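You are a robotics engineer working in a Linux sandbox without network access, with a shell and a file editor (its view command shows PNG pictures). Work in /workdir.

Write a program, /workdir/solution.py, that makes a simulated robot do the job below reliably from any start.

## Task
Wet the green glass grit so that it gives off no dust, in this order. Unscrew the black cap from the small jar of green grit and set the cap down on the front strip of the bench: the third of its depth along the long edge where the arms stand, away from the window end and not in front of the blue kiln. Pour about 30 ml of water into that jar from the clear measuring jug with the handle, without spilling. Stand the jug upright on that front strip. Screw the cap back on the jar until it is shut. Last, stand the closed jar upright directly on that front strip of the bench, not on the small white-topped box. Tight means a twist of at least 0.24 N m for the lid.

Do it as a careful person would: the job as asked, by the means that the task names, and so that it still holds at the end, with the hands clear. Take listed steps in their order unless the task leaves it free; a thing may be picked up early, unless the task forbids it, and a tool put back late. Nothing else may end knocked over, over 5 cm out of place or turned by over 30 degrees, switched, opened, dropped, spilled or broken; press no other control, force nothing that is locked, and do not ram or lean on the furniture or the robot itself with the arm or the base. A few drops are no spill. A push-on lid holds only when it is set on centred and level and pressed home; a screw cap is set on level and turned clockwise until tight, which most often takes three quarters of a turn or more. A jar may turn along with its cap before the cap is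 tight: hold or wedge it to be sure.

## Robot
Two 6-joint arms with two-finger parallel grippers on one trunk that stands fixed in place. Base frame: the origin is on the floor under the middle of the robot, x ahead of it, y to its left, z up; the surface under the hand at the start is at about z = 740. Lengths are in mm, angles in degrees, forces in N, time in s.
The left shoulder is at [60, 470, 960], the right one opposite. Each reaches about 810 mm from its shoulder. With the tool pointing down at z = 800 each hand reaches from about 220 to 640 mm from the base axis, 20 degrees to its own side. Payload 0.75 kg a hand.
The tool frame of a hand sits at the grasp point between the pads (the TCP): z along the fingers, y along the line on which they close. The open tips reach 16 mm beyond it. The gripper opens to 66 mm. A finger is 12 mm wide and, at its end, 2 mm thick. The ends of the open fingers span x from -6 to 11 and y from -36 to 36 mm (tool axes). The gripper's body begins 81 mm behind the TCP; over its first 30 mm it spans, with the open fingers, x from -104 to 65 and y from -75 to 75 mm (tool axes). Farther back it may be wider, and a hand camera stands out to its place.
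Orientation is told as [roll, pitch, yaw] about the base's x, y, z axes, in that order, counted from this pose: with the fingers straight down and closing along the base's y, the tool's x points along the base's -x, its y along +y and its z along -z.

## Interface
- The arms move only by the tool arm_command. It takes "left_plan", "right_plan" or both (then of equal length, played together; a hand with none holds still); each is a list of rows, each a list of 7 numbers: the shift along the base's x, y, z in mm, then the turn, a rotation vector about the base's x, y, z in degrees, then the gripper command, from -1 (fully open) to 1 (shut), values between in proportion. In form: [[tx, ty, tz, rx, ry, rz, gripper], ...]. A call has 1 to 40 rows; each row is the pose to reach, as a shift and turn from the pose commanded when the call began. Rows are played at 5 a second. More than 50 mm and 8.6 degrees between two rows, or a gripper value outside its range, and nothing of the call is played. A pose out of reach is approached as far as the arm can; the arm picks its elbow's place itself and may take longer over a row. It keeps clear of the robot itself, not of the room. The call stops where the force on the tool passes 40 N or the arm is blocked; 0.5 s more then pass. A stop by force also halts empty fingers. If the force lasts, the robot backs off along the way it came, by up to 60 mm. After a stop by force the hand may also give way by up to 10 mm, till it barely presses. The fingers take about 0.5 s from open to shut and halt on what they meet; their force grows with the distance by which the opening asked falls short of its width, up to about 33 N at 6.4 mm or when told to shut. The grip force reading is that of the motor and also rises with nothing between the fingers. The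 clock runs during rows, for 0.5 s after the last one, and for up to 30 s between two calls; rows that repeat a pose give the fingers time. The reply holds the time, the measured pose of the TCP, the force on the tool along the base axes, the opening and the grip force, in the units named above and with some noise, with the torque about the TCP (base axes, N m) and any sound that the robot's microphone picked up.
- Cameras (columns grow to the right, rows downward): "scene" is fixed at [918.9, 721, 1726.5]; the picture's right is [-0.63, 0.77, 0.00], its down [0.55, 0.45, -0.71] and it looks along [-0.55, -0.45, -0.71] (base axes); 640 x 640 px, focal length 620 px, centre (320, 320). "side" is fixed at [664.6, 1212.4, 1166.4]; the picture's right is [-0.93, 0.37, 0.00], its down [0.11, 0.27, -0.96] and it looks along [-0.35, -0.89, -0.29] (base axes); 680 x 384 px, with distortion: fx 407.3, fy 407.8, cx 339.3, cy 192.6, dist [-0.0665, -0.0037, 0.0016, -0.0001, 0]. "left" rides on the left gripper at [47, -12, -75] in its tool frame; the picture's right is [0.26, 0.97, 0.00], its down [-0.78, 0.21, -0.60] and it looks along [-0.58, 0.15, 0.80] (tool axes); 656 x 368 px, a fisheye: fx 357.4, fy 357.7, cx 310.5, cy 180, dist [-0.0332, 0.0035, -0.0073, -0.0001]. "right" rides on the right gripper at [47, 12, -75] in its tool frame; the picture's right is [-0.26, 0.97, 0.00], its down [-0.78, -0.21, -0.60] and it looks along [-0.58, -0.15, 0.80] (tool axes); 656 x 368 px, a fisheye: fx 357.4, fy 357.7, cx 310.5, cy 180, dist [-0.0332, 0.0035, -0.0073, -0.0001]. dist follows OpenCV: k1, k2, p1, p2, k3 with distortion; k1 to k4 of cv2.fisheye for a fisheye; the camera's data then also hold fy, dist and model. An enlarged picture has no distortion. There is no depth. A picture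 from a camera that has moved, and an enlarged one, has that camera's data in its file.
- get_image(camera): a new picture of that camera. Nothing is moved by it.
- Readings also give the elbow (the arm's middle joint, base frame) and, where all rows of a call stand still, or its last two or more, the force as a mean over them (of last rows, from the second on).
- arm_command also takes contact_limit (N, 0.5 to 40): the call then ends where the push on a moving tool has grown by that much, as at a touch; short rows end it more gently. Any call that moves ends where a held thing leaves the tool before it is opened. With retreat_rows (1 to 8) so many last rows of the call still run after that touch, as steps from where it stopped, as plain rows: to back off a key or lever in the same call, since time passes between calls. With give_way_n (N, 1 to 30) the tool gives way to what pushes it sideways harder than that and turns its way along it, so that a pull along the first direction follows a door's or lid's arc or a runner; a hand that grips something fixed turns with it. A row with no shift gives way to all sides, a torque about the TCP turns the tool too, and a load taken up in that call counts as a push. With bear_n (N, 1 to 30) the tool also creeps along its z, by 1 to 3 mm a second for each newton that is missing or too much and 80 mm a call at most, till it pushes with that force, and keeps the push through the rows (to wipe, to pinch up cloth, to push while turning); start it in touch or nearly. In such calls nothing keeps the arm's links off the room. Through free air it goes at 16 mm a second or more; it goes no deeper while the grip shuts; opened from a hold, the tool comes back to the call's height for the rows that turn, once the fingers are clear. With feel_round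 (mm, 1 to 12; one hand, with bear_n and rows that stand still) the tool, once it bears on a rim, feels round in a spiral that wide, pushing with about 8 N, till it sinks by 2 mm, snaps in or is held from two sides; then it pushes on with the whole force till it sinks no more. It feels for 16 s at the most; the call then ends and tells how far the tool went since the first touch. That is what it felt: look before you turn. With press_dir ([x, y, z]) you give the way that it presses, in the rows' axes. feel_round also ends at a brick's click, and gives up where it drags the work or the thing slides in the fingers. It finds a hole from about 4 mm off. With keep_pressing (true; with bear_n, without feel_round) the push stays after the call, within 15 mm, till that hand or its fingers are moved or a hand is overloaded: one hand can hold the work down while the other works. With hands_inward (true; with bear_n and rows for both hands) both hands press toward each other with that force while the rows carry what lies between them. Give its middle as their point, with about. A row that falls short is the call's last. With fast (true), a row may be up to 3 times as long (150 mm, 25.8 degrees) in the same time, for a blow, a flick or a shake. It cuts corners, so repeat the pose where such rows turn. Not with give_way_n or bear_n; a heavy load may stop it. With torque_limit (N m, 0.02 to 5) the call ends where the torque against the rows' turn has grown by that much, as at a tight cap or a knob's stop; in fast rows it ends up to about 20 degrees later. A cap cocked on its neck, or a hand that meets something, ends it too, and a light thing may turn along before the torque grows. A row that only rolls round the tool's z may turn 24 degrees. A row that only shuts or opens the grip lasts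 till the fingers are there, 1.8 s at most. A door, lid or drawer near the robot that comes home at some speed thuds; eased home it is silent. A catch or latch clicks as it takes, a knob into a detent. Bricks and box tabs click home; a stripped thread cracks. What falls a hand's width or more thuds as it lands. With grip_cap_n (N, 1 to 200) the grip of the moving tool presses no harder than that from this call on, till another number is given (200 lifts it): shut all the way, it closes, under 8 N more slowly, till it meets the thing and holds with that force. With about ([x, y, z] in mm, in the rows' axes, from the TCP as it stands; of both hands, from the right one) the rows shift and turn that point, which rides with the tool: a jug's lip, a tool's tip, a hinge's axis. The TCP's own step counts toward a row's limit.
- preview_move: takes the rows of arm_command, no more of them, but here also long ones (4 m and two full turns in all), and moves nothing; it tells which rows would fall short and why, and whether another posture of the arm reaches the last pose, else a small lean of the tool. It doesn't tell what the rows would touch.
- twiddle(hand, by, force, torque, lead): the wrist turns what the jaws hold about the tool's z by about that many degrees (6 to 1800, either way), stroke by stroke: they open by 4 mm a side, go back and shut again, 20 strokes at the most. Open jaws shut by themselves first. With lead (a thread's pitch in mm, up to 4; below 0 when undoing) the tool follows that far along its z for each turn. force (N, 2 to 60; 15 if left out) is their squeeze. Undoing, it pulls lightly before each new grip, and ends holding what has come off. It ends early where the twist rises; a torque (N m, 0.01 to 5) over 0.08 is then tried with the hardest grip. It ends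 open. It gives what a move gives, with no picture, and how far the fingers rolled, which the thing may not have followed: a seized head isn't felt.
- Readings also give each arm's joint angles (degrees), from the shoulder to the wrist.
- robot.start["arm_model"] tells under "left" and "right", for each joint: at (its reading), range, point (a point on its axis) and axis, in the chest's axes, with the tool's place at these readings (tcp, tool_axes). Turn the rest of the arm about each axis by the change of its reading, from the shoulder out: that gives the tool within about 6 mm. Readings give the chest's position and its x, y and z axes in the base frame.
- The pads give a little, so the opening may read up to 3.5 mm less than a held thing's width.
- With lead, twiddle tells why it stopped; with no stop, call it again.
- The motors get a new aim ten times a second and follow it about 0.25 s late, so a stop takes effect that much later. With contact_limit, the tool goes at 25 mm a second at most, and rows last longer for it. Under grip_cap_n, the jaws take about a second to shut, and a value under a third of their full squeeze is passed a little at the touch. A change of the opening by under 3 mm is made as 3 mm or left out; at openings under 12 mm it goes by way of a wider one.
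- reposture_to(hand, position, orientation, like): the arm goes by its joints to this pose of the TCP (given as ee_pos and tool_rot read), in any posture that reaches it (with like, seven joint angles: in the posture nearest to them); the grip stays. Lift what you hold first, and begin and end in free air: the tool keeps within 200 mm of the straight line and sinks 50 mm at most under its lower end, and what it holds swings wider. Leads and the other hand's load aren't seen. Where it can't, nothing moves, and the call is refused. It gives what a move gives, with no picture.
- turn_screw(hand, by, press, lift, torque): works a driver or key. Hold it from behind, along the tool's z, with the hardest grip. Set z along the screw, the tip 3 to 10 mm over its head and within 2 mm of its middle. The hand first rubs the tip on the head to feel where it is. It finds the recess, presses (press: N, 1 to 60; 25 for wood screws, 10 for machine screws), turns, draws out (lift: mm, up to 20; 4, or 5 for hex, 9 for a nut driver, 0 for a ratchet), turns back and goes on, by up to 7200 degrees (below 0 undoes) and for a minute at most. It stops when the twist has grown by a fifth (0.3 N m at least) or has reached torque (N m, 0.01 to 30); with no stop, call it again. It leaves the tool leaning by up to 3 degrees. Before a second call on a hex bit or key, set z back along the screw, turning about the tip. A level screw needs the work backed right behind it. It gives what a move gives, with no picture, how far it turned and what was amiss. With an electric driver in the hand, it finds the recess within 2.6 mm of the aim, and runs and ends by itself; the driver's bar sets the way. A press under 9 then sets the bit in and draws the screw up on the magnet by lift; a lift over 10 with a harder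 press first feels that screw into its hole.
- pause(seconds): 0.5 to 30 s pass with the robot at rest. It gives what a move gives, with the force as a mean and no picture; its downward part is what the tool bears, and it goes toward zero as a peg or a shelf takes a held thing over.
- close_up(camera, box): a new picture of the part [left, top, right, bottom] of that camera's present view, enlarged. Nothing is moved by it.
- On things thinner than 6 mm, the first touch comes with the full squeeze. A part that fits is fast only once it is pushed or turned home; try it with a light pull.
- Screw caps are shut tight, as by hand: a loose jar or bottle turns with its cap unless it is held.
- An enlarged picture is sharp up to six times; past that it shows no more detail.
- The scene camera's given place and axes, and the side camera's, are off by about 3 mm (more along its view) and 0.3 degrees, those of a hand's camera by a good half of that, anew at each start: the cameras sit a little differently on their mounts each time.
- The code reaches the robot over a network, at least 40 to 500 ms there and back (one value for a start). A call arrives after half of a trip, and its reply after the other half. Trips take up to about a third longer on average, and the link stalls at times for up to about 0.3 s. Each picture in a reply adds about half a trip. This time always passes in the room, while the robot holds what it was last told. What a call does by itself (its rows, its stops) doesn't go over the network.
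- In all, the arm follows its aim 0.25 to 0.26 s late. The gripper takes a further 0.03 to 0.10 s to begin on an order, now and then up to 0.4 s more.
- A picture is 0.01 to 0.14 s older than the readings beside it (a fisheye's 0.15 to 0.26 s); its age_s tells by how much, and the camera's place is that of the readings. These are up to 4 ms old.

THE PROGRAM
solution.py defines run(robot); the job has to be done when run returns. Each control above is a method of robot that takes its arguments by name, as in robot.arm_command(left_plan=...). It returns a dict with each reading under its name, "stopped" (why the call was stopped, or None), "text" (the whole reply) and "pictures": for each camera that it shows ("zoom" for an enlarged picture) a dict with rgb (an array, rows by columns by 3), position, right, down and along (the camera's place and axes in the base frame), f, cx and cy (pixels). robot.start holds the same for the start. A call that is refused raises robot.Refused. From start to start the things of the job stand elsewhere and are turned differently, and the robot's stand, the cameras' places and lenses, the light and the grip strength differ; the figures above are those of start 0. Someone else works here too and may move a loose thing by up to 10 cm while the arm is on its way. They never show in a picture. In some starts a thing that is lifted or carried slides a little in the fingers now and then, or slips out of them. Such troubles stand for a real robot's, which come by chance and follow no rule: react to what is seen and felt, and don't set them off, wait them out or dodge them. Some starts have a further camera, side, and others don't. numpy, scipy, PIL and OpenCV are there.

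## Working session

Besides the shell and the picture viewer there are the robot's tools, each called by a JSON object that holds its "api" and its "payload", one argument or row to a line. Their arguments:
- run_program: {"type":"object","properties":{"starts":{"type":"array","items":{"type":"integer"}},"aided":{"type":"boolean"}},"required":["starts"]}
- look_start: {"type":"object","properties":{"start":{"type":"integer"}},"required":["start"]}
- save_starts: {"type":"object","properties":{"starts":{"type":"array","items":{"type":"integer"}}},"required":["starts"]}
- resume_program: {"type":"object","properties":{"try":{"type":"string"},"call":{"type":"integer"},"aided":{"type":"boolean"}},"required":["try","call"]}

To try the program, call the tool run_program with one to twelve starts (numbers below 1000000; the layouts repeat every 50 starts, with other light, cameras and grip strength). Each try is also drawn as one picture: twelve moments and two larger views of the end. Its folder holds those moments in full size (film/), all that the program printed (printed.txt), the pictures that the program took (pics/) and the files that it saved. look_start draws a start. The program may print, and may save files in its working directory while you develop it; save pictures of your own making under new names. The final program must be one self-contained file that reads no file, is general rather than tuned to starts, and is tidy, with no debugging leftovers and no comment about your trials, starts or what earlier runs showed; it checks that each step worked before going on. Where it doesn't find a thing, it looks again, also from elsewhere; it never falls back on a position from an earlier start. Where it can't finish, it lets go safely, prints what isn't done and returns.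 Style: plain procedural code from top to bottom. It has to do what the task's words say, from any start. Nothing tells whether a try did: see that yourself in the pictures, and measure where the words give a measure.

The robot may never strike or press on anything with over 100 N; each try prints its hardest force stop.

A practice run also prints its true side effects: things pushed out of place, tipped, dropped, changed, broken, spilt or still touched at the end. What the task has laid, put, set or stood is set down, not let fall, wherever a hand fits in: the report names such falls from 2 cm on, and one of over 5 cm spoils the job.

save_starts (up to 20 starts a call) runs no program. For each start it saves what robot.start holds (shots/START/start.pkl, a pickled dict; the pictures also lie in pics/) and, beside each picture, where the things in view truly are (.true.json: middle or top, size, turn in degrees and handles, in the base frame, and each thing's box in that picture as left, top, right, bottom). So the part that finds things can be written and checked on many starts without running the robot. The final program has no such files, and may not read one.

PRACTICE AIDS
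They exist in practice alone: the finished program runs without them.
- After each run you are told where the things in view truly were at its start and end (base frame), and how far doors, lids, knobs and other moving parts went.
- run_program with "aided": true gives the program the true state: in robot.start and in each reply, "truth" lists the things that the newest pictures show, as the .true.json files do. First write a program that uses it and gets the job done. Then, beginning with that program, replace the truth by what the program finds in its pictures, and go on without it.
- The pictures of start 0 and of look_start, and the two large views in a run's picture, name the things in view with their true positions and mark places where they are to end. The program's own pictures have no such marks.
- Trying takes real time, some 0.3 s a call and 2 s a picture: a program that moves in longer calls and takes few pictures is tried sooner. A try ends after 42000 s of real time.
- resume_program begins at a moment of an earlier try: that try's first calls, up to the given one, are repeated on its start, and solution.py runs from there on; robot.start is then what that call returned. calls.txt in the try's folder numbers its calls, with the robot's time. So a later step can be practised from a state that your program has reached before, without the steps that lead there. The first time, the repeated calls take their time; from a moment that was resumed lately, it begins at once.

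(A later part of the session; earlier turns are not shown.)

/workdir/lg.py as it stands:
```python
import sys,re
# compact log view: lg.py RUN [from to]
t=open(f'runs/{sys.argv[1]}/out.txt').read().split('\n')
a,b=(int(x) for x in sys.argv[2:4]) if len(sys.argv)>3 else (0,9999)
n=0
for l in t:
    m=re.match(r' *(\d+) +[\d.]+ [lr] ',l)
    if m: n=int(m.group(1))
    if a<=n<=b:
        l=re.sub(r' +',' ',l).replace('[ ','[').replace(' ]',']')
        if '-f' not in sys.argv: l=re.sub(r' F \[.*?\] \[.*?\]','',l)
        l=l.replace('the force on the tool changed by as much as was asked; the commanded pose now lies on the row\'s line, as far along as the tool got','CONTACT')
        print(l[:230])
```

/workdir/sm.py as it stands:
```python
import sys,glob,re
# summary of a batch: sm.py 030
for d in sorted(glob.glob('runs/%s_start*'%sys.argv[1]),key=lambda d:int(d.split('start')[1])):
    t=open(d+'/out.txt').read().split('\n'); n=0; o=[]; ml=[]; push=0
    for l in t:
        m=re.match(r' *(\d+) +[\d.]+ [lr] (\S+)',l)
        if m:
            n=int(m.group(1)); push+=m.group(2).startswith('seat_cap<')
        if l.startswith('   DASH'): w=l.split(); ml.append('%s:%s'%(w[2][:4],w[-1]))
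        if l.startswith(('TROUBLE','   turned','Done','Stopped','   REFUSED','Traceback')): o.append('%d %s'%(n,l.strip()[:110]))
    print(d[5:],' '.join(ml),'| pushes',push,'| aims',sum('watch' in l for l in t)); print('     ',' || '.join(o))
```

{"api": "run_program", "payload": {
  "starts": [33,36,50,53,56,59,38,60,61,62,29,34],
  "aided": true
}}

```text
start 33: the program ran to its end; ended at 403 s after 227 calls; force stops 0; side effects: none; picture: runs/034_start33/film.png
truly, at the start (base frame, mm): green frit jar middle [330.0, -150.0, 842.0], turned -90.0 degrees; lid middle [330.0, -150.0, 876.0], turned -90.0 degrees; bench front strip top [350.0, 150.0, 740.0], turned -90.0 degrees; measuring jug middle [301.0, 81.0, 812.0], turned -25.0 degrees; dark lens box middle [330.0, -150.0, 773.0], turned -90.0 degrees; ultraviolet lamp slider middle [505.0, -29.0, 769.0], slid to -0.0 (shut 0.0, open 8.0); ultraviolet hand lamp middle [505.0, -27.0, 754.0], turned -90.0 degrees; lighter button middle [505.0, 237.0, 761.0], slid to -0.0 (shut 0.0, open 6.0); lid middle [600.0, -80.0, 810.0], turned -90.0 degrees; lid middle [585.0, -145.0, 810.0], turned -90.0 degrees
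truly, at the end (base frame, mm): green frit jar middle [339.0, -320.0, 776.0], turned -110.0 degrees; lid middle [339.0, -320.0, 810.0], turned -79.0 degrees; bench front strip top [350.0, 150.0, 740.0], turned -90.0 degrees; measuring jug middle [390.0, 133.0, 812.0], turned 51.0 degrees; dark lens box middle [330.0, -149.0, 773.0], turned -90.0 degrees; ultraviolet lamp slider middle [505.0, -29.0, 769.0], slid to -0.0 (shut 0.0, open 8.0); ultraviolet hand lamp middle [505.0, -27.0, 754.0], turned -90.0 degrees; lid middle [585.0, -145.0, 810.0], turned -90.0 degrees; lid middle [600.0, -80.0, 810.0], turned -90.0 degrees; coral frit jar middle [585.0, -145.0, 776.0], turned -90.0 degrees; quench jar middle [575.0, -230.0, 790.0], turned -90.0 degrees; cobalt frit jar middle [600.0, -80.0, 776.0], turned -90.0 degrees; scrap glass tin middle [550.0, -335.0, 770.0], turned -90.0 degrees; frit dish middle [635.0, 5.0, 753.0], turned -90.0 degrees; white rod end middle [574.0, -335.0, 747.0], turned -76.0 degrees
truly, parts that move: ultraviolet lamp slider slides from 0 (shut) to 8 (open) mm: -0 at the start, -0 to -0 on the way, -0 at the end; lighter button slides from 0 (shut) to 6 (open) mm: -0 at the start, -0 to -0 on the way, -0 at the end; tweezer arm turns from 0 (shut) to 5 (open) degrees: -0 at the start, -0 to -0 on the way, -0 at the end; kiln rod flap turns from 0 (shut) to 120 (open) degrees: -0 at the start, -0 to -0 on the way, -0 at the end; kiln door turns from 0 (shut) to 92 (open) degrees: 0 at the start, 0 to 0 on the way, 0 at the end

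start 36: the program ran to its end; ended at 425 s after 227 calls; force stops 0; side effects: none; picture: runs/034_start36/film.png
truly, at the start (base frame, mm): green frit jar middle [330.0, -150.0, 842.0], turned -90.0 degrees; lid middle [330.0, -150.0, 876.0], turned -90.0 degrees; bench front strip top [350.0, 150.0, 740.0], turned -90.0 degrees; measuring jug middle [321.0, 222.0, 812.0], turned -157.0 degrees; dark lens box middle [330.0, -150.0, 773.0], turned -90.0 degrees; ultraviolet lamp slider middle [505.0, -29.0, 769.0], slid to -0.0 (shut 0.0, open 8.0); lighter button middle [505.0, 237.0, 761.0], slid to -0.0 (shut 0.0, open 6.0); ultraviolet hand lamp middle [505.0, -27.0, 754.0], turned -90.0 degrees; lid middle [585.0, -145.0, 810.0], turned -90.0 degrees; spark lighter middle [505.0, 207.0, 750.0], turned -90.0 degrees
truly, at the end (base frame, mm): green frit jar middle [340.0, -315.0, 776.0], turned -102.0 degrees; lid middle [340.0, -315.0, 810.0], turned -88.0 degrees; bench front strip top [350.0, 150.0, 740.0], turned -90.0 degrees; measuring jug middle [390.0, 135.0, 812.0], turned 50.0 degrees; dark lens box middle [330.0, -151.0, 773.0], turned -90.0 degrees; ultraviolet lamp slider middle [505.0, -29.0, 769.0], slid to -0.0 (shut 0.0, open 8.0); ultraviolet hand lamp middle [505.0, -27.0, 754.0], turned -90.0 degrees; lid middle [585.0, -145.0, 810.0], turned -90.0 degrees; lid middle [600.0, -80.0, 810.0], turned -90.0 degrees; coral frit jar middle [585.0, -145.0, 776.0], turned -90.0 degrees; cobalt frit jar middle [600.0, -80.0, 776.0], turned -90.0 degrees; quench jar middle [575.0, -230.0, 790.0], turned -90.0 degrees; scrap glass tin middle [550.0, -335.0, 770.0], turned -90.0 degrees; frit dish middle [635.0, 5.0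, 753.0], turned -90.0 degrees; white rod end middle [574.0, -335.0, 747.0], turned -76.0 degrees
truly, parts that move: ultraviolet lamp slider slides from 0 (shut) to 8 (open) mm: -0 at the start, -0 to -0 on the way, -0 at the end; lighter button slides from 0 (shut) to 6 (open) mm: -0 at the start, -0 to -0 on the way, -0 at the end; tweezer arm turns from 0 (shut) to 5 (open) degrees: -0 at the start, -0 to -0 on the way, -0 at the end; kiln door turns from 0 (shut) to 92 (open) degrees: 0 at the start, 0 to 0 on the way, 0 at the end; kiln rod flap turns from 0 (shut) to 120 (open) degrees: -0 at the start, -0 to -0 on the way, -0 at the end; top drawer slides from 0 (shut) to 290 (open) mm: 0 at the start, 0 to 0 on the way, 0 at the end

start 50: the program ran to its end; ended at 441 s after 200 calls; force stops 0; side effects: none; picture: runs/034_start50/film.png
truly, at the start (base frame, mm): green frit jar middle [380.0, -100.0, 842.0], turned -90.0 degrees; lid middle [380.0, -100.0, 876.0], turned -90.0 degrees; bench front strip top [400.0, 200.0, 740.0], turned -90.0 degrees; measuring jug middle [354.0, 216.0, 812.0], turned -63.0 degrees; dark lens box middle [380.0, -100.0, 773.0], turned -90.0 degrees; ultraviolet lamp slider middle [555.0, 21.0, 769.0], slid to -0.0 (shut 0.0, open 8.0)
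truly, at the end (base frame, mm): green frit jar middle [390.0, -263.0, 776.0], turned -108.0 degrees; lid middle [390.0, -263.0, 810.0], turned -4.0 degrees; bench front strip top [400.0, 200.0, 740.0], turned -90.0 degrees; measuring jug middle [443.0, 179.0, 812.0], turned 64.0 degrees; dark lens box middle [380.0, -100.0, 773.0], turned -90.0 degrees; ultraviolet lamp slider middle [555.0, 21.0, 769.0], slid to -0.0 (shut 0.0, open 8.0); ultraviolet hand lamp middle [555.0, 23.0, 754.0], turned -90.0 degrees; lid middle [635.0, -95.0, 810.0], turned -90.0 degrees; lid middle [650.0, -30.0, 810.0], turned -90.0 degrees; coral frit jar middle [635.0, -95.0, 776.0], turned -90.0 degrees; quench jar middle [625.0, -180.0, 790.0], turned -90.0 degrees; cobalt frit jar middle [650.0, -30.0, 776.0], turned -90.0 degrees; scrap glass tin middle [600.0, -285.0, 770.0], turned -90.0 degrees; frit dish middle [685.0, 55.0, 753.0], turned -90.0 degrees; white rod end middle [624.0, -285.0, 747.0], turned -76.0 degrees
truly, parts that move: ultraviolet lamp slider slides from 0 (shut) to 8 (open) mm: -0 at the start, -0 to -0 on the way, -0 at the end; lighter button slides from 0 (shut) to 6 (open) mm: -0 at the start, -0 to -0 on the way, -0 at the end; tweezer arm turns from 0 (shut) to 5 (open) degrees: -0 at the start, -0 to -0 on the way, -0 at the end; kiln door turns from 0 (shut) to 92 (open) degrees: 0 at the start, 0 to 0 on the way, 0 at the end; kiln rod flap turns from 0 (shut) to 120 (open) degrees: -0 at the start, -0 to -0 on the way, -0 at the end; top drawer slides from 0 (shut) to 290 (open) mm: 0 at the start, 0 to 0 on the way, 0 at the end

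start 53: the program ran to its end; ended at 447 s after 232 calls; force stops 0; side effects: none; picture: runs/034_start53/film.png
truly, at the start (base frame, mm): green frit jar middle [430.0, -200.0, 842.0], turned -90.0 degrees; lid middle [430.0, -200.0, 876.0], turned -90.0 degrees; bench front strip top [450.0, 100.0, 740.0], turned -90.0 degrees; measuring jug middle [468.0, 162.0, 812.0], turned 1.0 degrees; dark lens box middle [430.0, -200.0, 773.0], turned -90.0 degrees
truly, at the end (base frame, mm): green frit jar middle [440.0, -363.0, 776.0], turned -107.0 degrees; lid middle [440.0, -363.0, 810.0], turned -22.0 degrees; bench front strip top [450.0, 100.0, 740.0], turned -90.0 degrees; measuring jug middle [502.0, 226.0, 812.0], turned 77.0 degrees; dark lens box middle [429.0, -199.0, 773.0], turned -90.0 degrees; ultraviolet lamp slider middle [605.0, -79.0, 769.0], slid to -0.0 (shut 0.0, open 8.0); ultraviolet hand lamp middle [605.0, -77.0, 754.0], turned -90.0 degrees; lid middle [685.0, -195.0, 810.0], turned -90.0 degrees; lid middle [700.0, -130.0, 810.0], turned -90.0 degrees; coral frit jar middle [685.0, -195.0, 776.0], turned -90.0 degrees; quench jar middle [675.0, -280.0, 790.0], turned -90.0 degrees; cobalt frit jar middle [700.0, -130.0, 776.0], turned -90.0 degrees; scrap glass tin middle [650.0, -385.0, 770.0], turned -90.0 degrees; frit dish middle [735.0, -45.0, 753.0], turned -90.0 degrees; white rod end middle [674.0, -385.0, 747.0], turned -76.0 degrees
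truly, parts that move: lighter button slides from 0 (shut) to 6 (open) mm: -0 at the start, -0 to -0 on the way, -0 at the end; tweezer arm turns from 0 (shut) to 5 (open) degrees: -0 at the start, -0 to -0 on the way, -0 at the end; ultraviolet lamp slider slides from 0 (shut) to 8 (open) mm: -0 at the start, -0 to -0 on the way, -0 at the end; kiln door turns from 0 (shut) to 92 (open) degrees: 0 at the start, 0 to 0 on the way, 0 at the end; kiln rod flap turns from 0 (shut) to 120 (open) degrees: -0 at the start, -0 to -0 on the way, -0 at the end; top drawer slides from 0 (shut) to 290 (open) mm: 0 at the start, 0 to 0 on the way, 0 at the end

start 56: the program ran to its end; ended at 335 s after 198 calls; force stops 0; side effects: none; picture: runs/034_start56/film.png
truly, at the start (base frame, mm): green frit jar middle [380.0, -150.0, 842.0], turned -90.0 degrees; lid middle [380.0, -150.0, 876.0], turned -90.0 degrees; bench front strip top [400.0, 150.0, 740.0], turned -90.0 degrees; measuring jug middle [438.0, 218.0, 812.0], turned 86.0 degrees; dark lens box middle [380.0, -150.0, 773.0], turned -90.0 degrees; ultraviolet lamp slider middle [555.0, -29.0, 769.0], slid to -0.0 (shut 0.0, open 8.0); ultraviolet hand lamp middle [555.0, -27.0, 754.0], turned -90.0 degrees
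truly, at the end (base frame, mm): green frit jar middle [390.0, -317.0, 776.0], turned -110.0 degrees; lid middle [390.0, -317.0, 810.0], turned -16.0 degrees; bench front strip top [400.0, 150.0, 740.0], turned -90.0 degrees; measuring jug middle [426.0, 180.0, 812.0], turned 69.0 degrees; dark lens box middle [380.0, -150.0, 773.0], turned -90.0 degrees; ultraviolet lamp slider middle [555.0, -29.0, 769.0], slid to -0.0 (shut 0.0, open 8.0); ultraviolet hand lamp middle [555.0, -27.0, 754.0], turned -90.0 degrees; lid middle [635.0, -145.0, 810.0], turned -90.0 degrees; lid middle [650.0, -80.0, 810.0], turned -90.0 degrees; coral frit jar middle [635.0, -145.0, 776.0], turned -90.0 degrees; quench jar middle [625.0, -230.0, 790.0], turned -90.0 degrees; cobalt frit jar middle [650.0, -80.0, 776.0], turned -90.0 degrees; scrap glass tin middle [600.0, -335.0, 770.0], turned -90.0 degrees; frit dish middle [685.0, 5.0, 753.0], turned -90.0 degrees; white rod end middle [624.0, -335.0, 747.0], turned -76.0 degrees
truly, parts that move: ultraviolet lamp slider slides from 0 (shut) to 8 (open) mm: -0 at the start, -0 to -0 on the way, -0 at the end; lighter button slides from 0 (shut) to 6 (open) mm: -0 at the start, -0 to -0 on the way, -0 at the end; tweezer arm turns from 0 (shut) to 5 (open) degrees: -0 at the start, -0 to -0 on the way, -0 at the end; kiln door turns from 0 (shut) to 92 (open) degrees: 0 at the start, 0 to 0 on the way, 0 at the end; kiln rod flap turns from 0 (shut) to 120 (open) degrees: -0 at the start, -0 to -0 on the way, -0 at the end; top drawer slides from 0 (shut) to 290 (open) mm: 0 at the start, 0 to 0 on the way, 0 at the end

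start 59: the program ran to its end; ended at 413 s after 214 calls; force stops 0; side effects: none; picture: runs/034_start59/film.png
truly, at the start (base frame, mm): green frit jar middle [380.0, -150.0, 842.0], turned -90.0 degrees; lid middle [380.0, -150.0, 876.0], turned -90.0 degrees; bench front strip top [400.0, 150.0, 740.0], turned -90.0 degrees; measuring jug middle [433.0, 142.0, 812.0], turned -103.0 degrees; dark lens box middle [380.0, -150.0, 773.0], turned -90.0 degrees; ultraviolet lamp slider middle [555.0, -29.0, 769.0], slid to -0.0 (shut 0.0, open 8.0); lid middle [635.0, -145.0, 810.0], turned -90.0 degrees; ultraviolet hand lamp middle [555.0, -27.0, 754.0], turned -90.0 degrees
truly, at the end (base frame, mm): green frit jar middle [388.0, -314.0, 776.0], turned -110.0 degrees; lid middle [388.0, -314.0, 810.0], turned -36.0 degrees; bench front strip top [400.0, 150.0, 740.0], turned -90.0 degrees; measuring jug middle [424.0, 169.0, 812.0], turned 61.0 degrees; dark lens box middle [379.0, -150.0, 773.0], turned -90.0 degrees; ultraviolet lamp slider middle [555.0, -29.0, 769.0], slid to -0.0 (shut 0.0, open 8.0); ultraviolet hand lamp middle [555.0, -27.0, 754.0], turned -90.0 degrees; lid middle [635.0, -145.0, 810.0], turned -90.0 degrees; lid middle [650.0, -80.0, 810.0], turned -90.0 degrees; coral frit jar middle [635.0, -145.0, 776.0], turned -90.0 degrees; quench jar middle [625.0, -230.0, 790.0], turned -90.0 degrees; cobalt frit jar middle [650.0, -80.0, 776.0], turned -90.0 degrees; scrap glass tin middle [600.0, -335.0, 770.0], turned -90.0 degrees; frit dish middle [685.0, 5.0, 753.0], turned -90.0 degrees; white rod end middle [624.0, -335.0, 747.0], turned -76.0 degrees
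truly, parts that move: ultraviolet lamp slider slides from 0 (shut) to 8 (open) mm: -0 at the start, -0 to -0 on the way, -0 at the end; lighter button slides from 0 (shut) to 6 (open) mm: -0 at the start, -0 to -0 on the way, -0 at the end; tweezer arm turns from 0 (shut) to 5 (open) degrees: -0 at the start, -0 to -0 on the way, -0 at the end; kiln door turns from 0 (shut) to 92 (open) degrees: 0 at the start, 0 to 0 on the way, 0 at the end; kiln rod flap turns from 0 (shut) to 120 (open) degrees: -0 at the start, -0 to -0 on the way, -0 at the end; top drawer slides from 0 (shut) to 290 (open) mm: 0 at the start, 0 to 0 on the way, 0 at the end

start 38: the program ran to its end; ended at 401 s after 207 calls; force stops 0; side effects: none; picture: runs/034_start38/film.png
truly, at the start (base frame, mm): green frit jar middle [380.0, -100.0, 842.0], turned -90.0 degrees; lid middle [380.0, -100.0, 876.0], turned -90.0 degrees; bench front strip top [400.0, 200.0, 740.0], turned -90.0 degrees; measuring jug middle [438.0, 170.0, 812.0], turned -4.0 degrees; dark lens box middle [380.0, -100.0, 773.0], turned -90.0 degrees; ultraviolet lamp slider middle [555.0, 21.0, 769.0], slid to -0.0 (shut 0.0, open 8.0); ultraviolet hand lamp middle [555.0, 23.0, 754.0], turned -90.0 degrees
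truly, at the end (base frame, mm): green frit jar middle [386.0, -267.0, 776.0], turned -106.0 degrees; lid middle [386.0, -267.0, 810.0], turned -9.0 degrees; bench front strip top [400.0, 200.0, 740.0], turned -90.0 degrees; measuring jug middle [436.0, 197.0, 812.0], turned 57.0 degrees; dark lens box middle [379.0, -100.0, 773.0], turned -90.0 degrees; ultraviolet lamp slider middle [555.0, 21.0, 769.0], slid to -0.0 (shut 0.0, open 8.0); ultraviolet hand lamp middle [555.0, 23.0, 754.0], turned -90.0 degrees; lid middle [635.0, -95.0, 810.0], turned -90.0 degrees; lid middle [650.0, -30.0, 810.0], turned -90.0 degrees; coral frit jar middle [635.0, -95.0, 776.0], turned -90.0 degrees; quench jar middle [625.0, -180.0, 790.0], turned -90.0 degrees; cobalt frit jar middle [650.0, -30.0, 776.0], turned -90.0 degrees; cobalt rod end middle [576.0, -285.0, 747.0], turned -100.0 degrees; scrap glass tin middle [600.0, -285.0, 770.0], turned -90.0 degrees; sea green rod end middle [592.0, -285.0, 747.0], turned -92.0 degrees; coral rod end middle [608.0, -285.0, 747.0], turned -84.0 degrees
truly, parts that move: ultraviolet lamp slider slides from 0 (shut) to 8 (open) mm: -0 at the start, -0 to -0 on the way, -0 at the end; lighter button slides from 0 (shut) to 6 (open) mm: -0 at the start, -0 to -0 on the way, -0 at the end; tweezer arm turns from 0 (shut) to 5 (open) degrees: -0 at the start, -0 to -0 on the way, -0 at the end; kiln door turns from 0 (shut) to 92 (open) degrees: 0 at the start, 0 to 0 on the way, 0 at the end

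start 60: the program ran to its end; ended at 420 s after 251 calls; force stops 0; side effects: none; picture: runs/034_start60/film.png
truly, at the start (base frame, mm): green frit jar middle [380.0, -100.0, 842.0], turned -90.0 degrees; lid middle [380.0, -100.0, 876.0], turned -90.0 degrees; bench front strip top [400.0, 200.0, 740.0], turned -90.0 degrees; measuring jug middle [381.0, 150.0, 812.0], turned 134.0 degrees; dark lens box middle [380.0, -100.0, 773.0], turned -90.0 degrees; ultraviolet lamp slider middle [555.0, 21.0, 769.0], slid to -0.0 (shut 0.0, open 8.0)
truly, at the end (base frame, mm): green frit jar middle [386.0, -265.0, 776.0], turned -108.0 degrees; lid middle [386.0, -265.0, 810.0], turned -29.0 degrees; bench front strip top [400.0, 200.0, 740.0], turned -90.0 degrees; measuring jug middle [430.0, 178.0, 812.0], turned 70.0 degrees; lighter button middle [555.0, 287.0, 761.0], slid to -0.0 (shut 0.0, open 6.0); spark lighter middle [555.0, 258.0, 750.0], turned -90.0 degrees; dark lens box middle [380.0, -99.0, 773.0], turned -90.0 degrees; glass mashing tweezers middle [600.0, 275.0, 748.0], turned -90.0 degrees; tweezer arm middle [612.0, 253.0, 748.0], turned to -0.0 degrees (shut 0.0, open 5.0); tungsten pick middle [645.0, 290.0, 747.0], turned -90.0 degrees; coral base on its handle middle [574.0, 591.0, 767.0], turned -90.0 degrees; scrap glass tin middle [600.0, -285.0, 770.0], turned -90.0 degrees
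truly, parts that move: ultraviolet lamp slider slides from 0 (shut) to 8 (open) mm: -0 at the start, -0 to -0 on the way, -0 at the end; lighter button slides from 0 (shut) to 6 (open) mm: -0 at the start, -0 to -0 on the way, -0 at the end; tweezer arm turns from 0 (shut) to 5 (open) degrees: -0 at the start, -0 to -0 on the way, -0 at the end; kiln rod flap turns from 0 (shut) to 120 (open) degrees: -0 at the start, -0 to -0 on the way, -0 at the end; kiln door turns from 0 (shut) to 92 (open) degrees: 0 at the start, 0 to 0 on the way, 0 at the end

start 61: the program ran to its end; ended at 407 s after 288 calls; force stops 0; side effects: frit jar green/cap was dropped, not set down; picture: runs/034_start61/film.png
truly, at the start (base frame, mm): green frit jar middle [380.0, -200.0, 842.0], turned -90.0 degrees; lid middle [380.0, -200.0, 876.0], turned -90.0 degrees; bench front strip top [400.0, 100.0, 740.0], turned -90.0 degrees; measuring jug middle [370.0, 185.0, 812.0], turned 159.0 degrees; dark lens box middle [380.0, -200.0, 773.0], turned -90.0 degrees; ultraviolet lamp slider middle [555.0, -79.0, 769.0], slid to -0.0 (shut 0.0, open 8.0); lighter button middle [555.0, 187.0, 761.0], slid to -0.0 (shut 0.0, open 6.0); ultraviolet hand lamp middle [555.0, -77.0, 754.0], turned -90.0 degrees
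truly, at the end (base frame, mm): green frit jar middle [378.0, -201.0, 842.0], turned -88.0 degrees; lid middle [309.0, -154.0, 762.0], turned -87.0 degrees; bench front strip top [400.0, 100.0, 740.0], turned -90.0 degrees; measuring jug middle [431.0, 196.0, 812.0], turned 69.0 degrees; dark lens box middle [380.0, -200.0, 773.0], turned -90.0 degrees; coral base on its handle middle [574.0, 491.0, 767.0], turned -90.0 degrees; lighter button middle [555.0, 187.0, 761.0], slid to -0.0 (shut 0.0, open 6.0); spark lighter middle [555.0, 157.0, 750.0], turned -90.0 degrees; scrap glass tin middle [600.0, -385.0, 770.0], turned -90.0 degrees; quench jar middle [625.0, -280.0, 790.0], turned -90.0 degrees; lid middle [635.0, -195.0, 810.0], turned -90.0 degrees; coral rod end middle [608.0, -385.0, 747.0], turned -84.0 degrees; white rod end middle [624.0, -385.0, 747.0], turned -76.0 degrees; ultraviolet lamp slider middle [555.0, -79.0, 769.0], slid to -0.0 (shut 0.0, open 8.0); coral frit jar middle [635.0, -195.0, 776.0], turned -90.0 degrees; glass mashing tweezers middle [600.0, 175.0, 748.0], turned -90.0 degrees
truly, parts that move: ultraviolet lamp slider slides from 0 (shut) to 8 (open) mm: -0 at the start, -0 to -0 on the way, -0 at the end; lighter button slides from 0 (shut) to 6 (open) mm: -0 at the start, -0 to -0 on the way, -0 at the end; tweezer arm turns from 0 (shut) to 5 (open) degrees: -0 at the start, -0 to -0 on the way, -0 at the end; kiln door turns from 0 (shut) to 92 (open) degrees: 0 at the start, 0 to 0 on the way, 0 at the end; kiln rod flap turns from 0 (shut) to 120 (open) degrees: -0 at the start, -0 to -0 on the way, -0 at the end; top drawer slides from 0 (shut) to 290 (open) mm: 0 at the start, 0 to 0 on the way, 0 at the end

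start 62: the program ran to its end; ended at 445 s after 235 calls; force stops 0; side effects: none; picture: runs/034_start62/film.png
truly, at the start (base frame, mm): green frit jar middle [380.0, -100.0, 842.0], turned -90.0 degrees; lid middle [380.0, -100.0, 876.0], turned -90.0 degrees; bench front strip top [400.0, 200.0, 740.0], turned -90.0 degrees; measuring jug middle [390.0, 233.0, 812.0], turned 154.0 degrees; dark lens box middle [380.0, -100.0, 773.0], turned -90.0 degrees; ultraviolet lamp slider middle [555.0, 21.0, 769.0], slid to -0.0 (shut 0.0, open 8.0); ultraviolet hand lamp middle [555.0, 23.0, 754.0], turned -90.0 degrees
truly, at the end (base frame, mm): green frit jar middle [389.0, -263.0, 776.0], turned -105.0 degrees; lid middle [389.0, -263.0, 810.0], turned -101.0 degrees; bench front strip top [400.0, 200.0, 740.0], turned -90.0 degrees; measuring jug middle [422.0, 178.0, 812.0], turned 69.0 degrees; dark lens box middle [380.0, -100.0, 773.0], turned -90.0 degrees; ultraviolet lamp slider middle [555.0, 21.0, 769.0], slid to -0.0 (shut 0.0, open 8.0); ultraviolet hand lamp middle [555.0, 23.0, 754.0], turned -90.0 degrees; lid middle [635.0, -95.0, 810.0], turned -90.0 degrees; lid middle [650.0, -30.0, 810.0], turned -90.0 degrees; coral frit jar middle [635.0, -95.0, 776.0], turned -90.0 degrees; quench jar middle [625.0, -180.0, 790.0], turned -90.0 degrees; cobalt frit jar middle [650.0, -30.0, 776.0], turned -90.0 degrees; scrap glass tin middle [600.0, -285.0, 770.0], turned -90.0 degrees; frit dish middle [685.0, 55.0, 753.0], turned -90.0 degrees; white rod end middle [624.0, -285.0, 747.0], turned -76.0 degrees
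truly, parts that move: ultraviolet lamp slider slides from 0 (shut) to 8 (open) mm: -0 at the start, -0 to -0 on the way, -0 at the end; lighter button slides from 0 (shut) to 6 (open) mm: -0 at the start, -0 to -0 on the way, -0 at the end; tweezer arm turns from 0 (shut) to 5 (open) degrees: -0 at the start, -0 to -0 on the way, -0 at the end; kiln rod flap turns from 0 (shut) to 120 (open) degrees: -0 at the start, -0 to -0 on the way, -0 at the end; kiln door turns from 0 (shut) to 92 (open) degrees: 0 at the start, 0 to 0 on the way, 0 at the end

start 29: the program ran to its end; ended at 381 s after 218 calls; force stops 0; side effects: none; picture: runs/034_start29/film.png
truly, at the start (base frame, mm): green frit jar middle [330.0, -200.0, 842.0], turned -90.0 degrees; lid middle [330.0, -200.0, 876.0], turned -90.0 degrees; bench front strip top [350.0, 100.0, 740.0], turned -90.0 degrees; measuring jug middle [335.0, 60.0, 812.0], turned -107.0 degrees; dark lens box middle [330.0, -200.0, 773.0], turned -90.0 degrees; quench jar middle [575.0, -280.0, 790.0], turned -90.0 degrees; scrap glass tin middle [550.0, -385.0, 770.0], turned -90.0 degrees; lid middle [585.0, -195.0, 810.0], turned -90.0 degrees; cobalt rod end middle [526.0, -385.0, 747.0], turned -100.0 degrees; sea green rod end middle [542.0, -385.0, 747.0], turned -92.0 degrees; coral rod end middle [558.0, -385.0, 747.0], turned -84.0 degrees; white rod end middle [574.0, -385.0, 747.0], turned -76.0 degrees; coral frit jar middle [585.0, -195.0, 776.0], turned -90.0 degrees; kiln door middle [610.0, -634.0, 918.0], turned to 0.0 degrees (shut 0.0, open 92.0); ultraviolet lamp slider middle [505.0, -79.0, 769.0], slid to -0.0 (shut 0.0, open 8.0); lid middle [600.0, -130.0, 810.0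], turned -90.0 degrees
truly, at the end (base frame, mm): green frit jar middle [333.0, -368.0, 776.0], turned -114.0 degrees; lid middle [333.0, -368.0, 810.0], turned -119.0 degrees; bench front strip top [350.0, 100.0, 740.0], turned -90.0 degrees; measuring jug middle [382.0, 120.0, 812.0], turned 47.0 degrees; dark lens box middle [330.0, -200.0, 773.0], turned -90.0 degrees; ultraviolet lamp slider middle [505.0, -79.0, 769.0], slid to -0.0 (shut 0.0, open 8.0); ultraviolet hand lamp middle [505.0, -77.0, 754.0], turned -90.0 degrees; lid middle [585.0, -195.0, 810.0], turned -90.0 degrees; lid middle [600.0, -130.0, 810.0], turned -90.0 degrees; coral frit jar middle [585.0, -195.0, 776.0], turned -90.0 degrees; cobalt frit jar middle [600.0, -130.0, 776.0], turned -90.0 degrees; quench jar middle [575.0, -280.0, 790.0], turned -90.0 degrees; cobalt rod end middle [526.0, -385.0, 747.0], turned -100.0 degrees; scrap glass tin middle [550.0, -385.0, 770.0], turned -90.0 degrees; sea green rod end middle [542.0, -385.0, 747.0], turned -92.0 degrees; frit dish middle [635.0, -45.0, 753.0], turned -90.0 degrees
truly, parts that move: kiln door turns from 0 (shut) to 92 (open) degrees: 0 at the start, 0 to 0 on the way, 0 at the end; ultraviolet lamp slider slides from 0 (shut) to 8 (open) mm: -0 at the start, -0 to -0 on the way, -0 at the end; lighter button slides from 0 (shut) to 6 (open) mm: -0 at the start, -0 to -0 on the way, -0 at the end; tweezer arm turns from 0 (shut) to 5 (open) degrees: -0 at the start, -0 to -0 on the way, -0 at the end

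start 34: the program ran to its end; ended at 342 s after 202 calls; force stops 0; side effects: none; picture: runs/034_start34/film.png
truly, at the start (base frame, mm): green frit jar middle [380.0, -150.0, 842.0], turned -90.0 degrees; lid middle [380.0, -150.0, 876.0], turned -90.0 degrees; bench front strip top [400.0, 150.0, 740.0], turned -90.0 degrees; measuring jug middle [433.0, 250.0, 812.0], turned 62.0 degrees; dark lens box middle [380.0, -150.0, 773.0], turned -90.0 degrees; ultraviolet lamp slider middle [555.0, -29.0, 769.0], slid to -0.0 (shut 0.0, open 8.0); lid middle [635.0, -145.0, 810.0], turned -90.0 degrees; ultraviolet hand lamp middle [555.0, -27.0, 754.0], turned -90.0 degrees; lid middle [650.0, -80.0, 810.0], turned -90.0 degrees; quench jar middle [625.0, -230.0, 790.0], turned -90.0 degrees; coral frit jar middle [635.0, -145.0, 776.0], turned -90.0 degrees
truly, at the end (base frame, mm): green frit jar middle [374.0, -335.0, 776.0], turned -109.0 degrees; lid middle [374.0, -335.0, 810.0], turned -53.0 degrees; bench front strip top [400.0, 150.0, 740.0], turned -90.0 degrees; measuring jug middle [441.0, 173.0, 812.0], turned 67.0 degrees; dark lens box middle [380.0, -150.0, 773.0], turned -90.0 degrees; ultraviolet lamp slider middle [555.0, -29.0, 769.0], slid to -0.0 (shut 0.0, open 8.0); ultraviolet hand lamp middle [555.0, -27.0, 754.0], turned -90.0 degrees; lid middle [635.0, -145.0, 810.0], turned -90.0 degrees; lid middle [650.0, -80.0, 810.0], turned -90.0 degrees; coral frit jar middle [635.0, -145.0, 776.0], turned -90.0 degrees; quench jar middle [625.0, -230.0, 790.0], turned -90.0 degrees; cobalt frit jar middle [650.0, -80.0, 776.0], turned -90.0 degrees; cobalt rod end middle [576.0, -335.0, 747.0], turned -100.0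 degrees; scrap glass tin middle [600.0, -335.0, 770.0], turned -90.0 degrees; sea green rod end middle [592.0, -335.0, 747.0], turned -92.0 degrees; frit dish middle [685.0, 5.0, 753.0], turned -90.0 degrees
truly, parts that move: ultraviolet lamp slider slides from 0 (shut) to 8 (open) mm: -0 at the start, -0 to -0 on the way, -0 at the end; lighter button slides from 0 (shut) to 6 (open) mm: -0 at the start, -0 to -0 on the way, -0 at the end; tweezer arm turns from 0 (shut) to 5 (open) degrees: -0 at the start, -0 to -0 on the way, -0 at the end; kiln rod flap turns from 0 (shut) to 120 (open) degrees: -0 at the start, -0 to -0 on the way, -0 at the end; kiln door turns from 0 (shut) to 92 (open) degrees: 0 at the start, 0 to 0 on the way, 0 at the end
```

```bash
cd /workdir; python3 sm.py 034; python3 lg.py 034_start61 36 80
```

```text
034_start29 63.0:0.0 66.2:0.0 69.4:0.0 72.7:6.1 75.3:25.2 74.8:28.4 | pushes 2 | aims 4
      205 turned 357 slit 0.14 || 218 Done: about 28 ml of water are in the jar, and it is shut.
034_start33 63.0:0.0 66.2:0.0 69.4:2.9 72.3:17.2 73.3:31.6 | pushes 2 | aims 4
      214 turned 324 slit -0.02 || 227 Done: about 32 ml of water are in the jar, and it is shut.
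034_start34 63.0:0.0 66.2:0.0 69.4:0.0 72.7:18.3 73.4:32.5 | pushes 2 | aims 4
      189 turned 303 slit 0.02 || 202 Done: about 32 ml of water are in the jar, and it is shut.
034_start36 63.0:0.0 60.0:0.0 63.2:0.0 66.4:0.0 69.7:1.1 72.9:16.6 73.9:31.6 | pushes 2 | aims 6
      214 turned 330 slit 0.12 || 227 Done: about 32 ml of water are in the jar, and it is shut.
034_start38 63.0:0.0 66.2:0.0 69.4:0.4 72.7:10.3 69.7:10.3 72.9:21.1 73.4:27.6 | pushes 1 | aims 6
      194 turned 264 slit 0.14 || 207 Done: about 28 ml of water are in the jar, and it is shut.
034_start50 63.0:0.0 66.2:0.0 69.4:1.3 72.7:14.1 74.0:25.6 73.6:28.4 | pushes 1 | aims 4
      187 turned 268 slit -0.0 || 200 Done: about 28 ml of water are in the jar, and it is shut.
034_start53 63.0:0.0 66.2:0.0 69.4:1.3 72.7:20.0 73.1:29.2 | pushes 2 | aims 4
      219 turned 276 slit 0.01 || 232 Done: about 29 ml of water are in the jar, and it is shut.
034_start56 63.0:0.0 66.2:0.0 69.4:0.0 72.7:16.0 73.7:27.6 | pushes 1 | aims 4
      185 turned 267 slit -0.01 || 198 Done: about 28 ml of water are in the jar, and it is shut.
034_start59 63.0:0.0 66.2:0.0 69.4:0.4 72.7:16.2 73.7:26.4 | pushes 2 | aims 4
      201 turned 282 slit 0.1 || 214 Done: about 26 ml of water are in the jar, and it is shut.
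034_start60 63.0:0.0 66.2:0.0 69.4:2.3 72.4:18.5 73.2:30.8 | pushes 1 | aims 4
      224 turned 276 slit -0.02 || 228 TROUBLE stand_jar the jar slipped out of the right hand || 250 Done: about 31 ml of water are in the jar, and it is shut.
034_start61 63.0:0.0 66.2:0.0 69.4:1.3 72.7:17.9 73.5:30.0 | pushes 2 | aims 4
      186 TROUBLE shut_jar the right hand did not get hold of the jar || 207 TROUBLE shut_jar the jar was not where it had been seen || 269 TROUBLE shut_jar the jar is nowhere to be seen || 288 Stopped: the jar is nowhere to be seen. Not done: screwing the cap back on; standing the jar on the front stri
034_start62 63.0:0.0 66.2:0.0 69.4:2.1 72.5:17.0 73.4:32.9 | pushes 3 | aims 4
      222 turned 355 slit 0.0 || 235 Done: about 33 ml of water are in the jar, and it is shut.
 36 56.5 l move<lower [384.3 149.6 873.] q [44.6 23.6 93.7 -0.8 62.4 -32.4] o 2.6
 >> ["stopped in row 10 (left hand): CONTACT"]
 true jug [432, 192, 815, 70, 4]
 37 58.0 l fingers<withdraw [383.3 150.1 872.9] q [44.6 23.6 93.7 -0.7 62.7 -32.7] o 44.4
 true jug [427, 190, 812, 70, 0]
 38 60.2 l move<withdraw [385.6 150.2 941.3] q [44.4 19.5 86.1 -0.7 75.2 -32.5] o 44.4
 39 61.1 l fingers<gape [385.7 150.1 941.6] q [44.4 19.5 86.1 -0.7 75.2 -32.5] o 65.9
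 40 62.1 l move<rise [384.9 151.5 1000.8] q [44.3 16.9 78.5 -0.7 85.2 -32.5] o 65.9
 41 63.3 l reposture<go [335.7 245.5 1054.6] q [39.1 -2.5 93.9 -0.8 90. -0.9] o 65.9
 examine left jug [431.4 166.7 741.3] [-9.6 4.9 1.3] 69 0.66
CHECKPOINT ready_jug 42 real 81
 43 67.0 l reposture<go [334.4 -138.2 985.5] q [70.8 30.7 84.3 78.8 -15.9 106.8] o 65.9
 box [7. 3.1 1.1 1.2 0.5 0.9] [18 24 24 16]
 examine left jar [386.5 -211.2 804.7] [0.5 -0. -1.3] 0 0.81
 46 69.8 l move<hold_jar [346.1 -163.1 863.4] q [71.2 48.7 78.3 44.7 -22.5 142.7] o 65.9
 examine left jar [384.8 -212.1 805.3] [-1.7 -0.9 -0.7] 0 0.71
 48 71.6 l move<hold_jar [362.2 -179.4 856.7] q [70.2 53.3 71.1 45.2 -21.1 141.] o 65.9
 49 73.8 l move<hold_jar [384.9 -212.1 847.5] q [69. 62. 54.4 61.8 -15. 123.2] o 65.9
 50 75.0 l move<hold_jar [384.5 -210.2 844.8] q [69.1 62. 55.2 59.6 -15.8 125.7] o 65.9
 51 76.7 l fingers<grip [384.4 -209.9 844.7] q [69.1 62. 55.2 60.1 -16. 124.9] o 48.8
 52 78.0 r reposture<go [381.1 -216.1 970.8] q [39.6 13.4 89.6 -0.1 79.6 -41.] o 65.9
 left [384.3 -209.8 844.7] [1.9, -4.3, 0.3] 48.8
 53 79.1 r move<take_top [386.6 -208.7 916.2] q [40. 17.6 94.3 -0.3 69.9 -41.1] o 65.9
 left [384.2 -209.8 844.7] [2.4, -3.1, 0.6] 48.8
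 examine right cap [386.3 -209.5 871.8] [1.6 2.6 1.3] 0 0.71
 55 81.8 r move<take_top [386.9 -210.4 891.3] q [39.9 19. 97.3 -0.5 65. -40.8] o 65.9
 left [384.1 -209.8 844.7] [2.6, -2.2, -0.2] 48.8
 56 83.6 r fingers<grip [386.5 -210.2 891.3] q [39.9 19. 97.3 -0.4 65. -40.9] o 42.5
 left [384.5 -209.7 844.6] [2.2, -2.9, -0.2] 48.8
 57 85.9 r roll<unscrew [386. -209. 891.1] q [40. 18.9 97.4 -0.2 64.8 -55.1] o 42.5
 left [384.5 -209.6 844.6] [2.1, -3.5, 0.0] 48.5
 true jar [380, -198, 843, -87, 0] lid [380, -198, 876, -76, 0]
 58 88.9 r roll<unscrew [385.3 -207.3 891.9] q [40.1 18.8 97.4 -0.3 65. -130.5] o 42.5
 left [384.3 -209.7 844.6] [0.1, -1.5, 0.0] 48.5
 true lid [380, -198, 877, 0, 0]
 59 90.1 r unload<regrip [385.2 -207.4 891.9] q [40.1 18.8 97.4 -0.3 65. -130.5] o 42.5
 left [384.3 -209.7 844.6] [2.2, -0.8, 0.9] 48.5
 60 92.3 r fingers<regrip [385.2 -207.1 892.] q [40. 18.8 97.4 -0.2 65. -130.6] o 50.7
 left [384.2 -209.7 844.6] [0.1, -0.4, 0.2] 48.5
 61 95.7 r roll<regrip [385.6 -209.4 891.5] q [40. 18.8 97.6 -0.3 64.7 -41.2] o 50.7
 left [384.2 -209.7 844.6] [1.6, -2.1, 0.1] 48.5
 62 97.4 r fingers<grip [385.4 -209.4 891.5] q [40. 18.8 97.6 -0.3 64.7 -41.1] o 42.5
 left [384.2 -209.7 844.6] [1.1, -1.4, 0.0] 48.5
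 63 100.8 r roll<unscrew [384.4 -207.8 892.5] q [40. 18.7 97.5 -0.2 65. -130.4] o 42.5
 left [383.3 -210.1 844.9] [-0.5, 0.3, 0.1] 48.5
 true lid [379, -198, 878, 89, 0]
 64 102.0 r unload<regrip [384.4 -207.9 892.4] q [40. 18.7 97.6 -0.2 65. -130.3] o 42.5
 left [383.2 -210.2 844.9] [-1.0, 0.3, 1.1] 48.5
 65 103.8 r fingers<regrip [384.2 -207.6 892.6] q [40. 18.7 97.5 -0.1 65. -130.4] o 51.4
 left [383.2 -210.2 844.8] [-1.7, 1.0, 0.4] 48.5
 66 107.2 r roll<regrip [384.6 -209.8 892.4] q [40. 18.6 97.6 -0.1 64.9 -41.1] o 51.4
 left [383.2 -210.2 844.8] [0.0, 1.1, 1.3] 48.5
 67 107.9 r centre<regrip [386.3 -209.7 891.7] q [39.8 18.6 97.8 -0.1 64.3 -41.] o 51.4
 left [383.2 -210.2 844.8] [-0.6, 0.8, -0.4] 48.5
 68 109.7 r fingers<grip [385.8 -209. 891.6] q [39.9 18.6 97.8 0. 64.2 -40.8] o 42.5
 left [384. -209.8 844.6] [0.3, 1.4, 0.0] 48.5
 69 113.1 r roll<unscrew [384.6 -207.5 892.5] q [39.9 18.5 97.8 0.1 64.7 -130.5] o 42.5
 left [383.5 -210. 844.5] [1.0, 1.0, 1.0] 48.5
 true lid [379, -198, 879, 179, 0]
 70 114.2 r unload<regrip [384.5 -207.5 892.4] q [39.9 18.5 97.8 0.1 64.7 -130.5] o 42.5
 left [383.5 -210. 844.5] [0.9, 0.6, 0.8] 48.5
 71 116.5 r fingers<regrip [384.3 -207.2 892.6] q [39.9 18.5 97.8 0.3 64.7 -130.6] o 50.7
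 left [383.5 -210.1 844.5] [0.5, 1.1, -0.5] 48.5
 72 119.9 r roll<regrip [383.5 -210.8 890.9] q [39.9 18.5 98.2 0. 64.4 -40.9] o 50.7
 left [383.3 -210.1 844.4] [-0.7, 0.7, -0.1] 48.5
 73 120.7 r centre<regrip [384.7 -209.9 892.5] q [39.9 18.5 97.9 0.1 64.5 -40.7] o 50.7
 left [383.3 -210.1 844.4] [0.2, 1.4, 0.6] 48.5
 74 122.4 r fingers<grip [385.2 -210.1 892.8] q [39.8 18.5 97.8 0.1 64.6 -40.8] o 42.5
 left [383.6 -210.1 844.6] [0.5, 0.0, 1.1] 48.5
 75 125.9 r roll<unscrew [385.8 -208. 894.3] q [39.7 18.4 97.6 0.2 64.8 -130.8] o 42.5
 left [383.5 -210.1 844.4] [0.4, 0.4, -0.2] 48.5
 true lid [379, -199, 881, -91, 1]
 76 128.1 r move<unscrew [385.5 -208.7 906.] q [39.7 17.4 96.7 0.1 66.8 -130.9] o 42.5
 left [383. -210.3 844.4] [0.5, 1.1, 0.4] 48.5
 true lid [379, -199, 892, -91, 1]
 collar [382.7 -209.2 807.1] [-0.3 1.2 -0.6] 0.59
 gap [1. -1. 80.2] guess [-1. 1.5 79.2] 0.49
 78 129.7 r move<shift [386.8 -207.9 939.3] q [39.7 15.4 92.9 0. 72.5 -130.7] o 42.5
 left [383. -210.3 844.4] [0.5, -0.2, 0.4] 48.5
 true lid [381, -199, 926, -91, 1]
 79 132.3 r move<park_cap [395.7 -377.3 935.6] q [17.1 2.5 111.4 -0.5 66.7 -128.4] o 42.5
 left [382.9 -210.3 844.4] [0.9, 0.2, -0.2] 48.5
 true lid [390, -368, 922, -116, 1]
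 80 134.6 r move<set_down [397.4 -375.5 782.2] q [17.2 21.4 120.2 -0.2 39.8 -128.1] o 42.5
 left [382.9 -210.3 844.4] [0.2, 0.1, 0.4] 48.5
 true lid [391, -366, 768, -116, 1]
```

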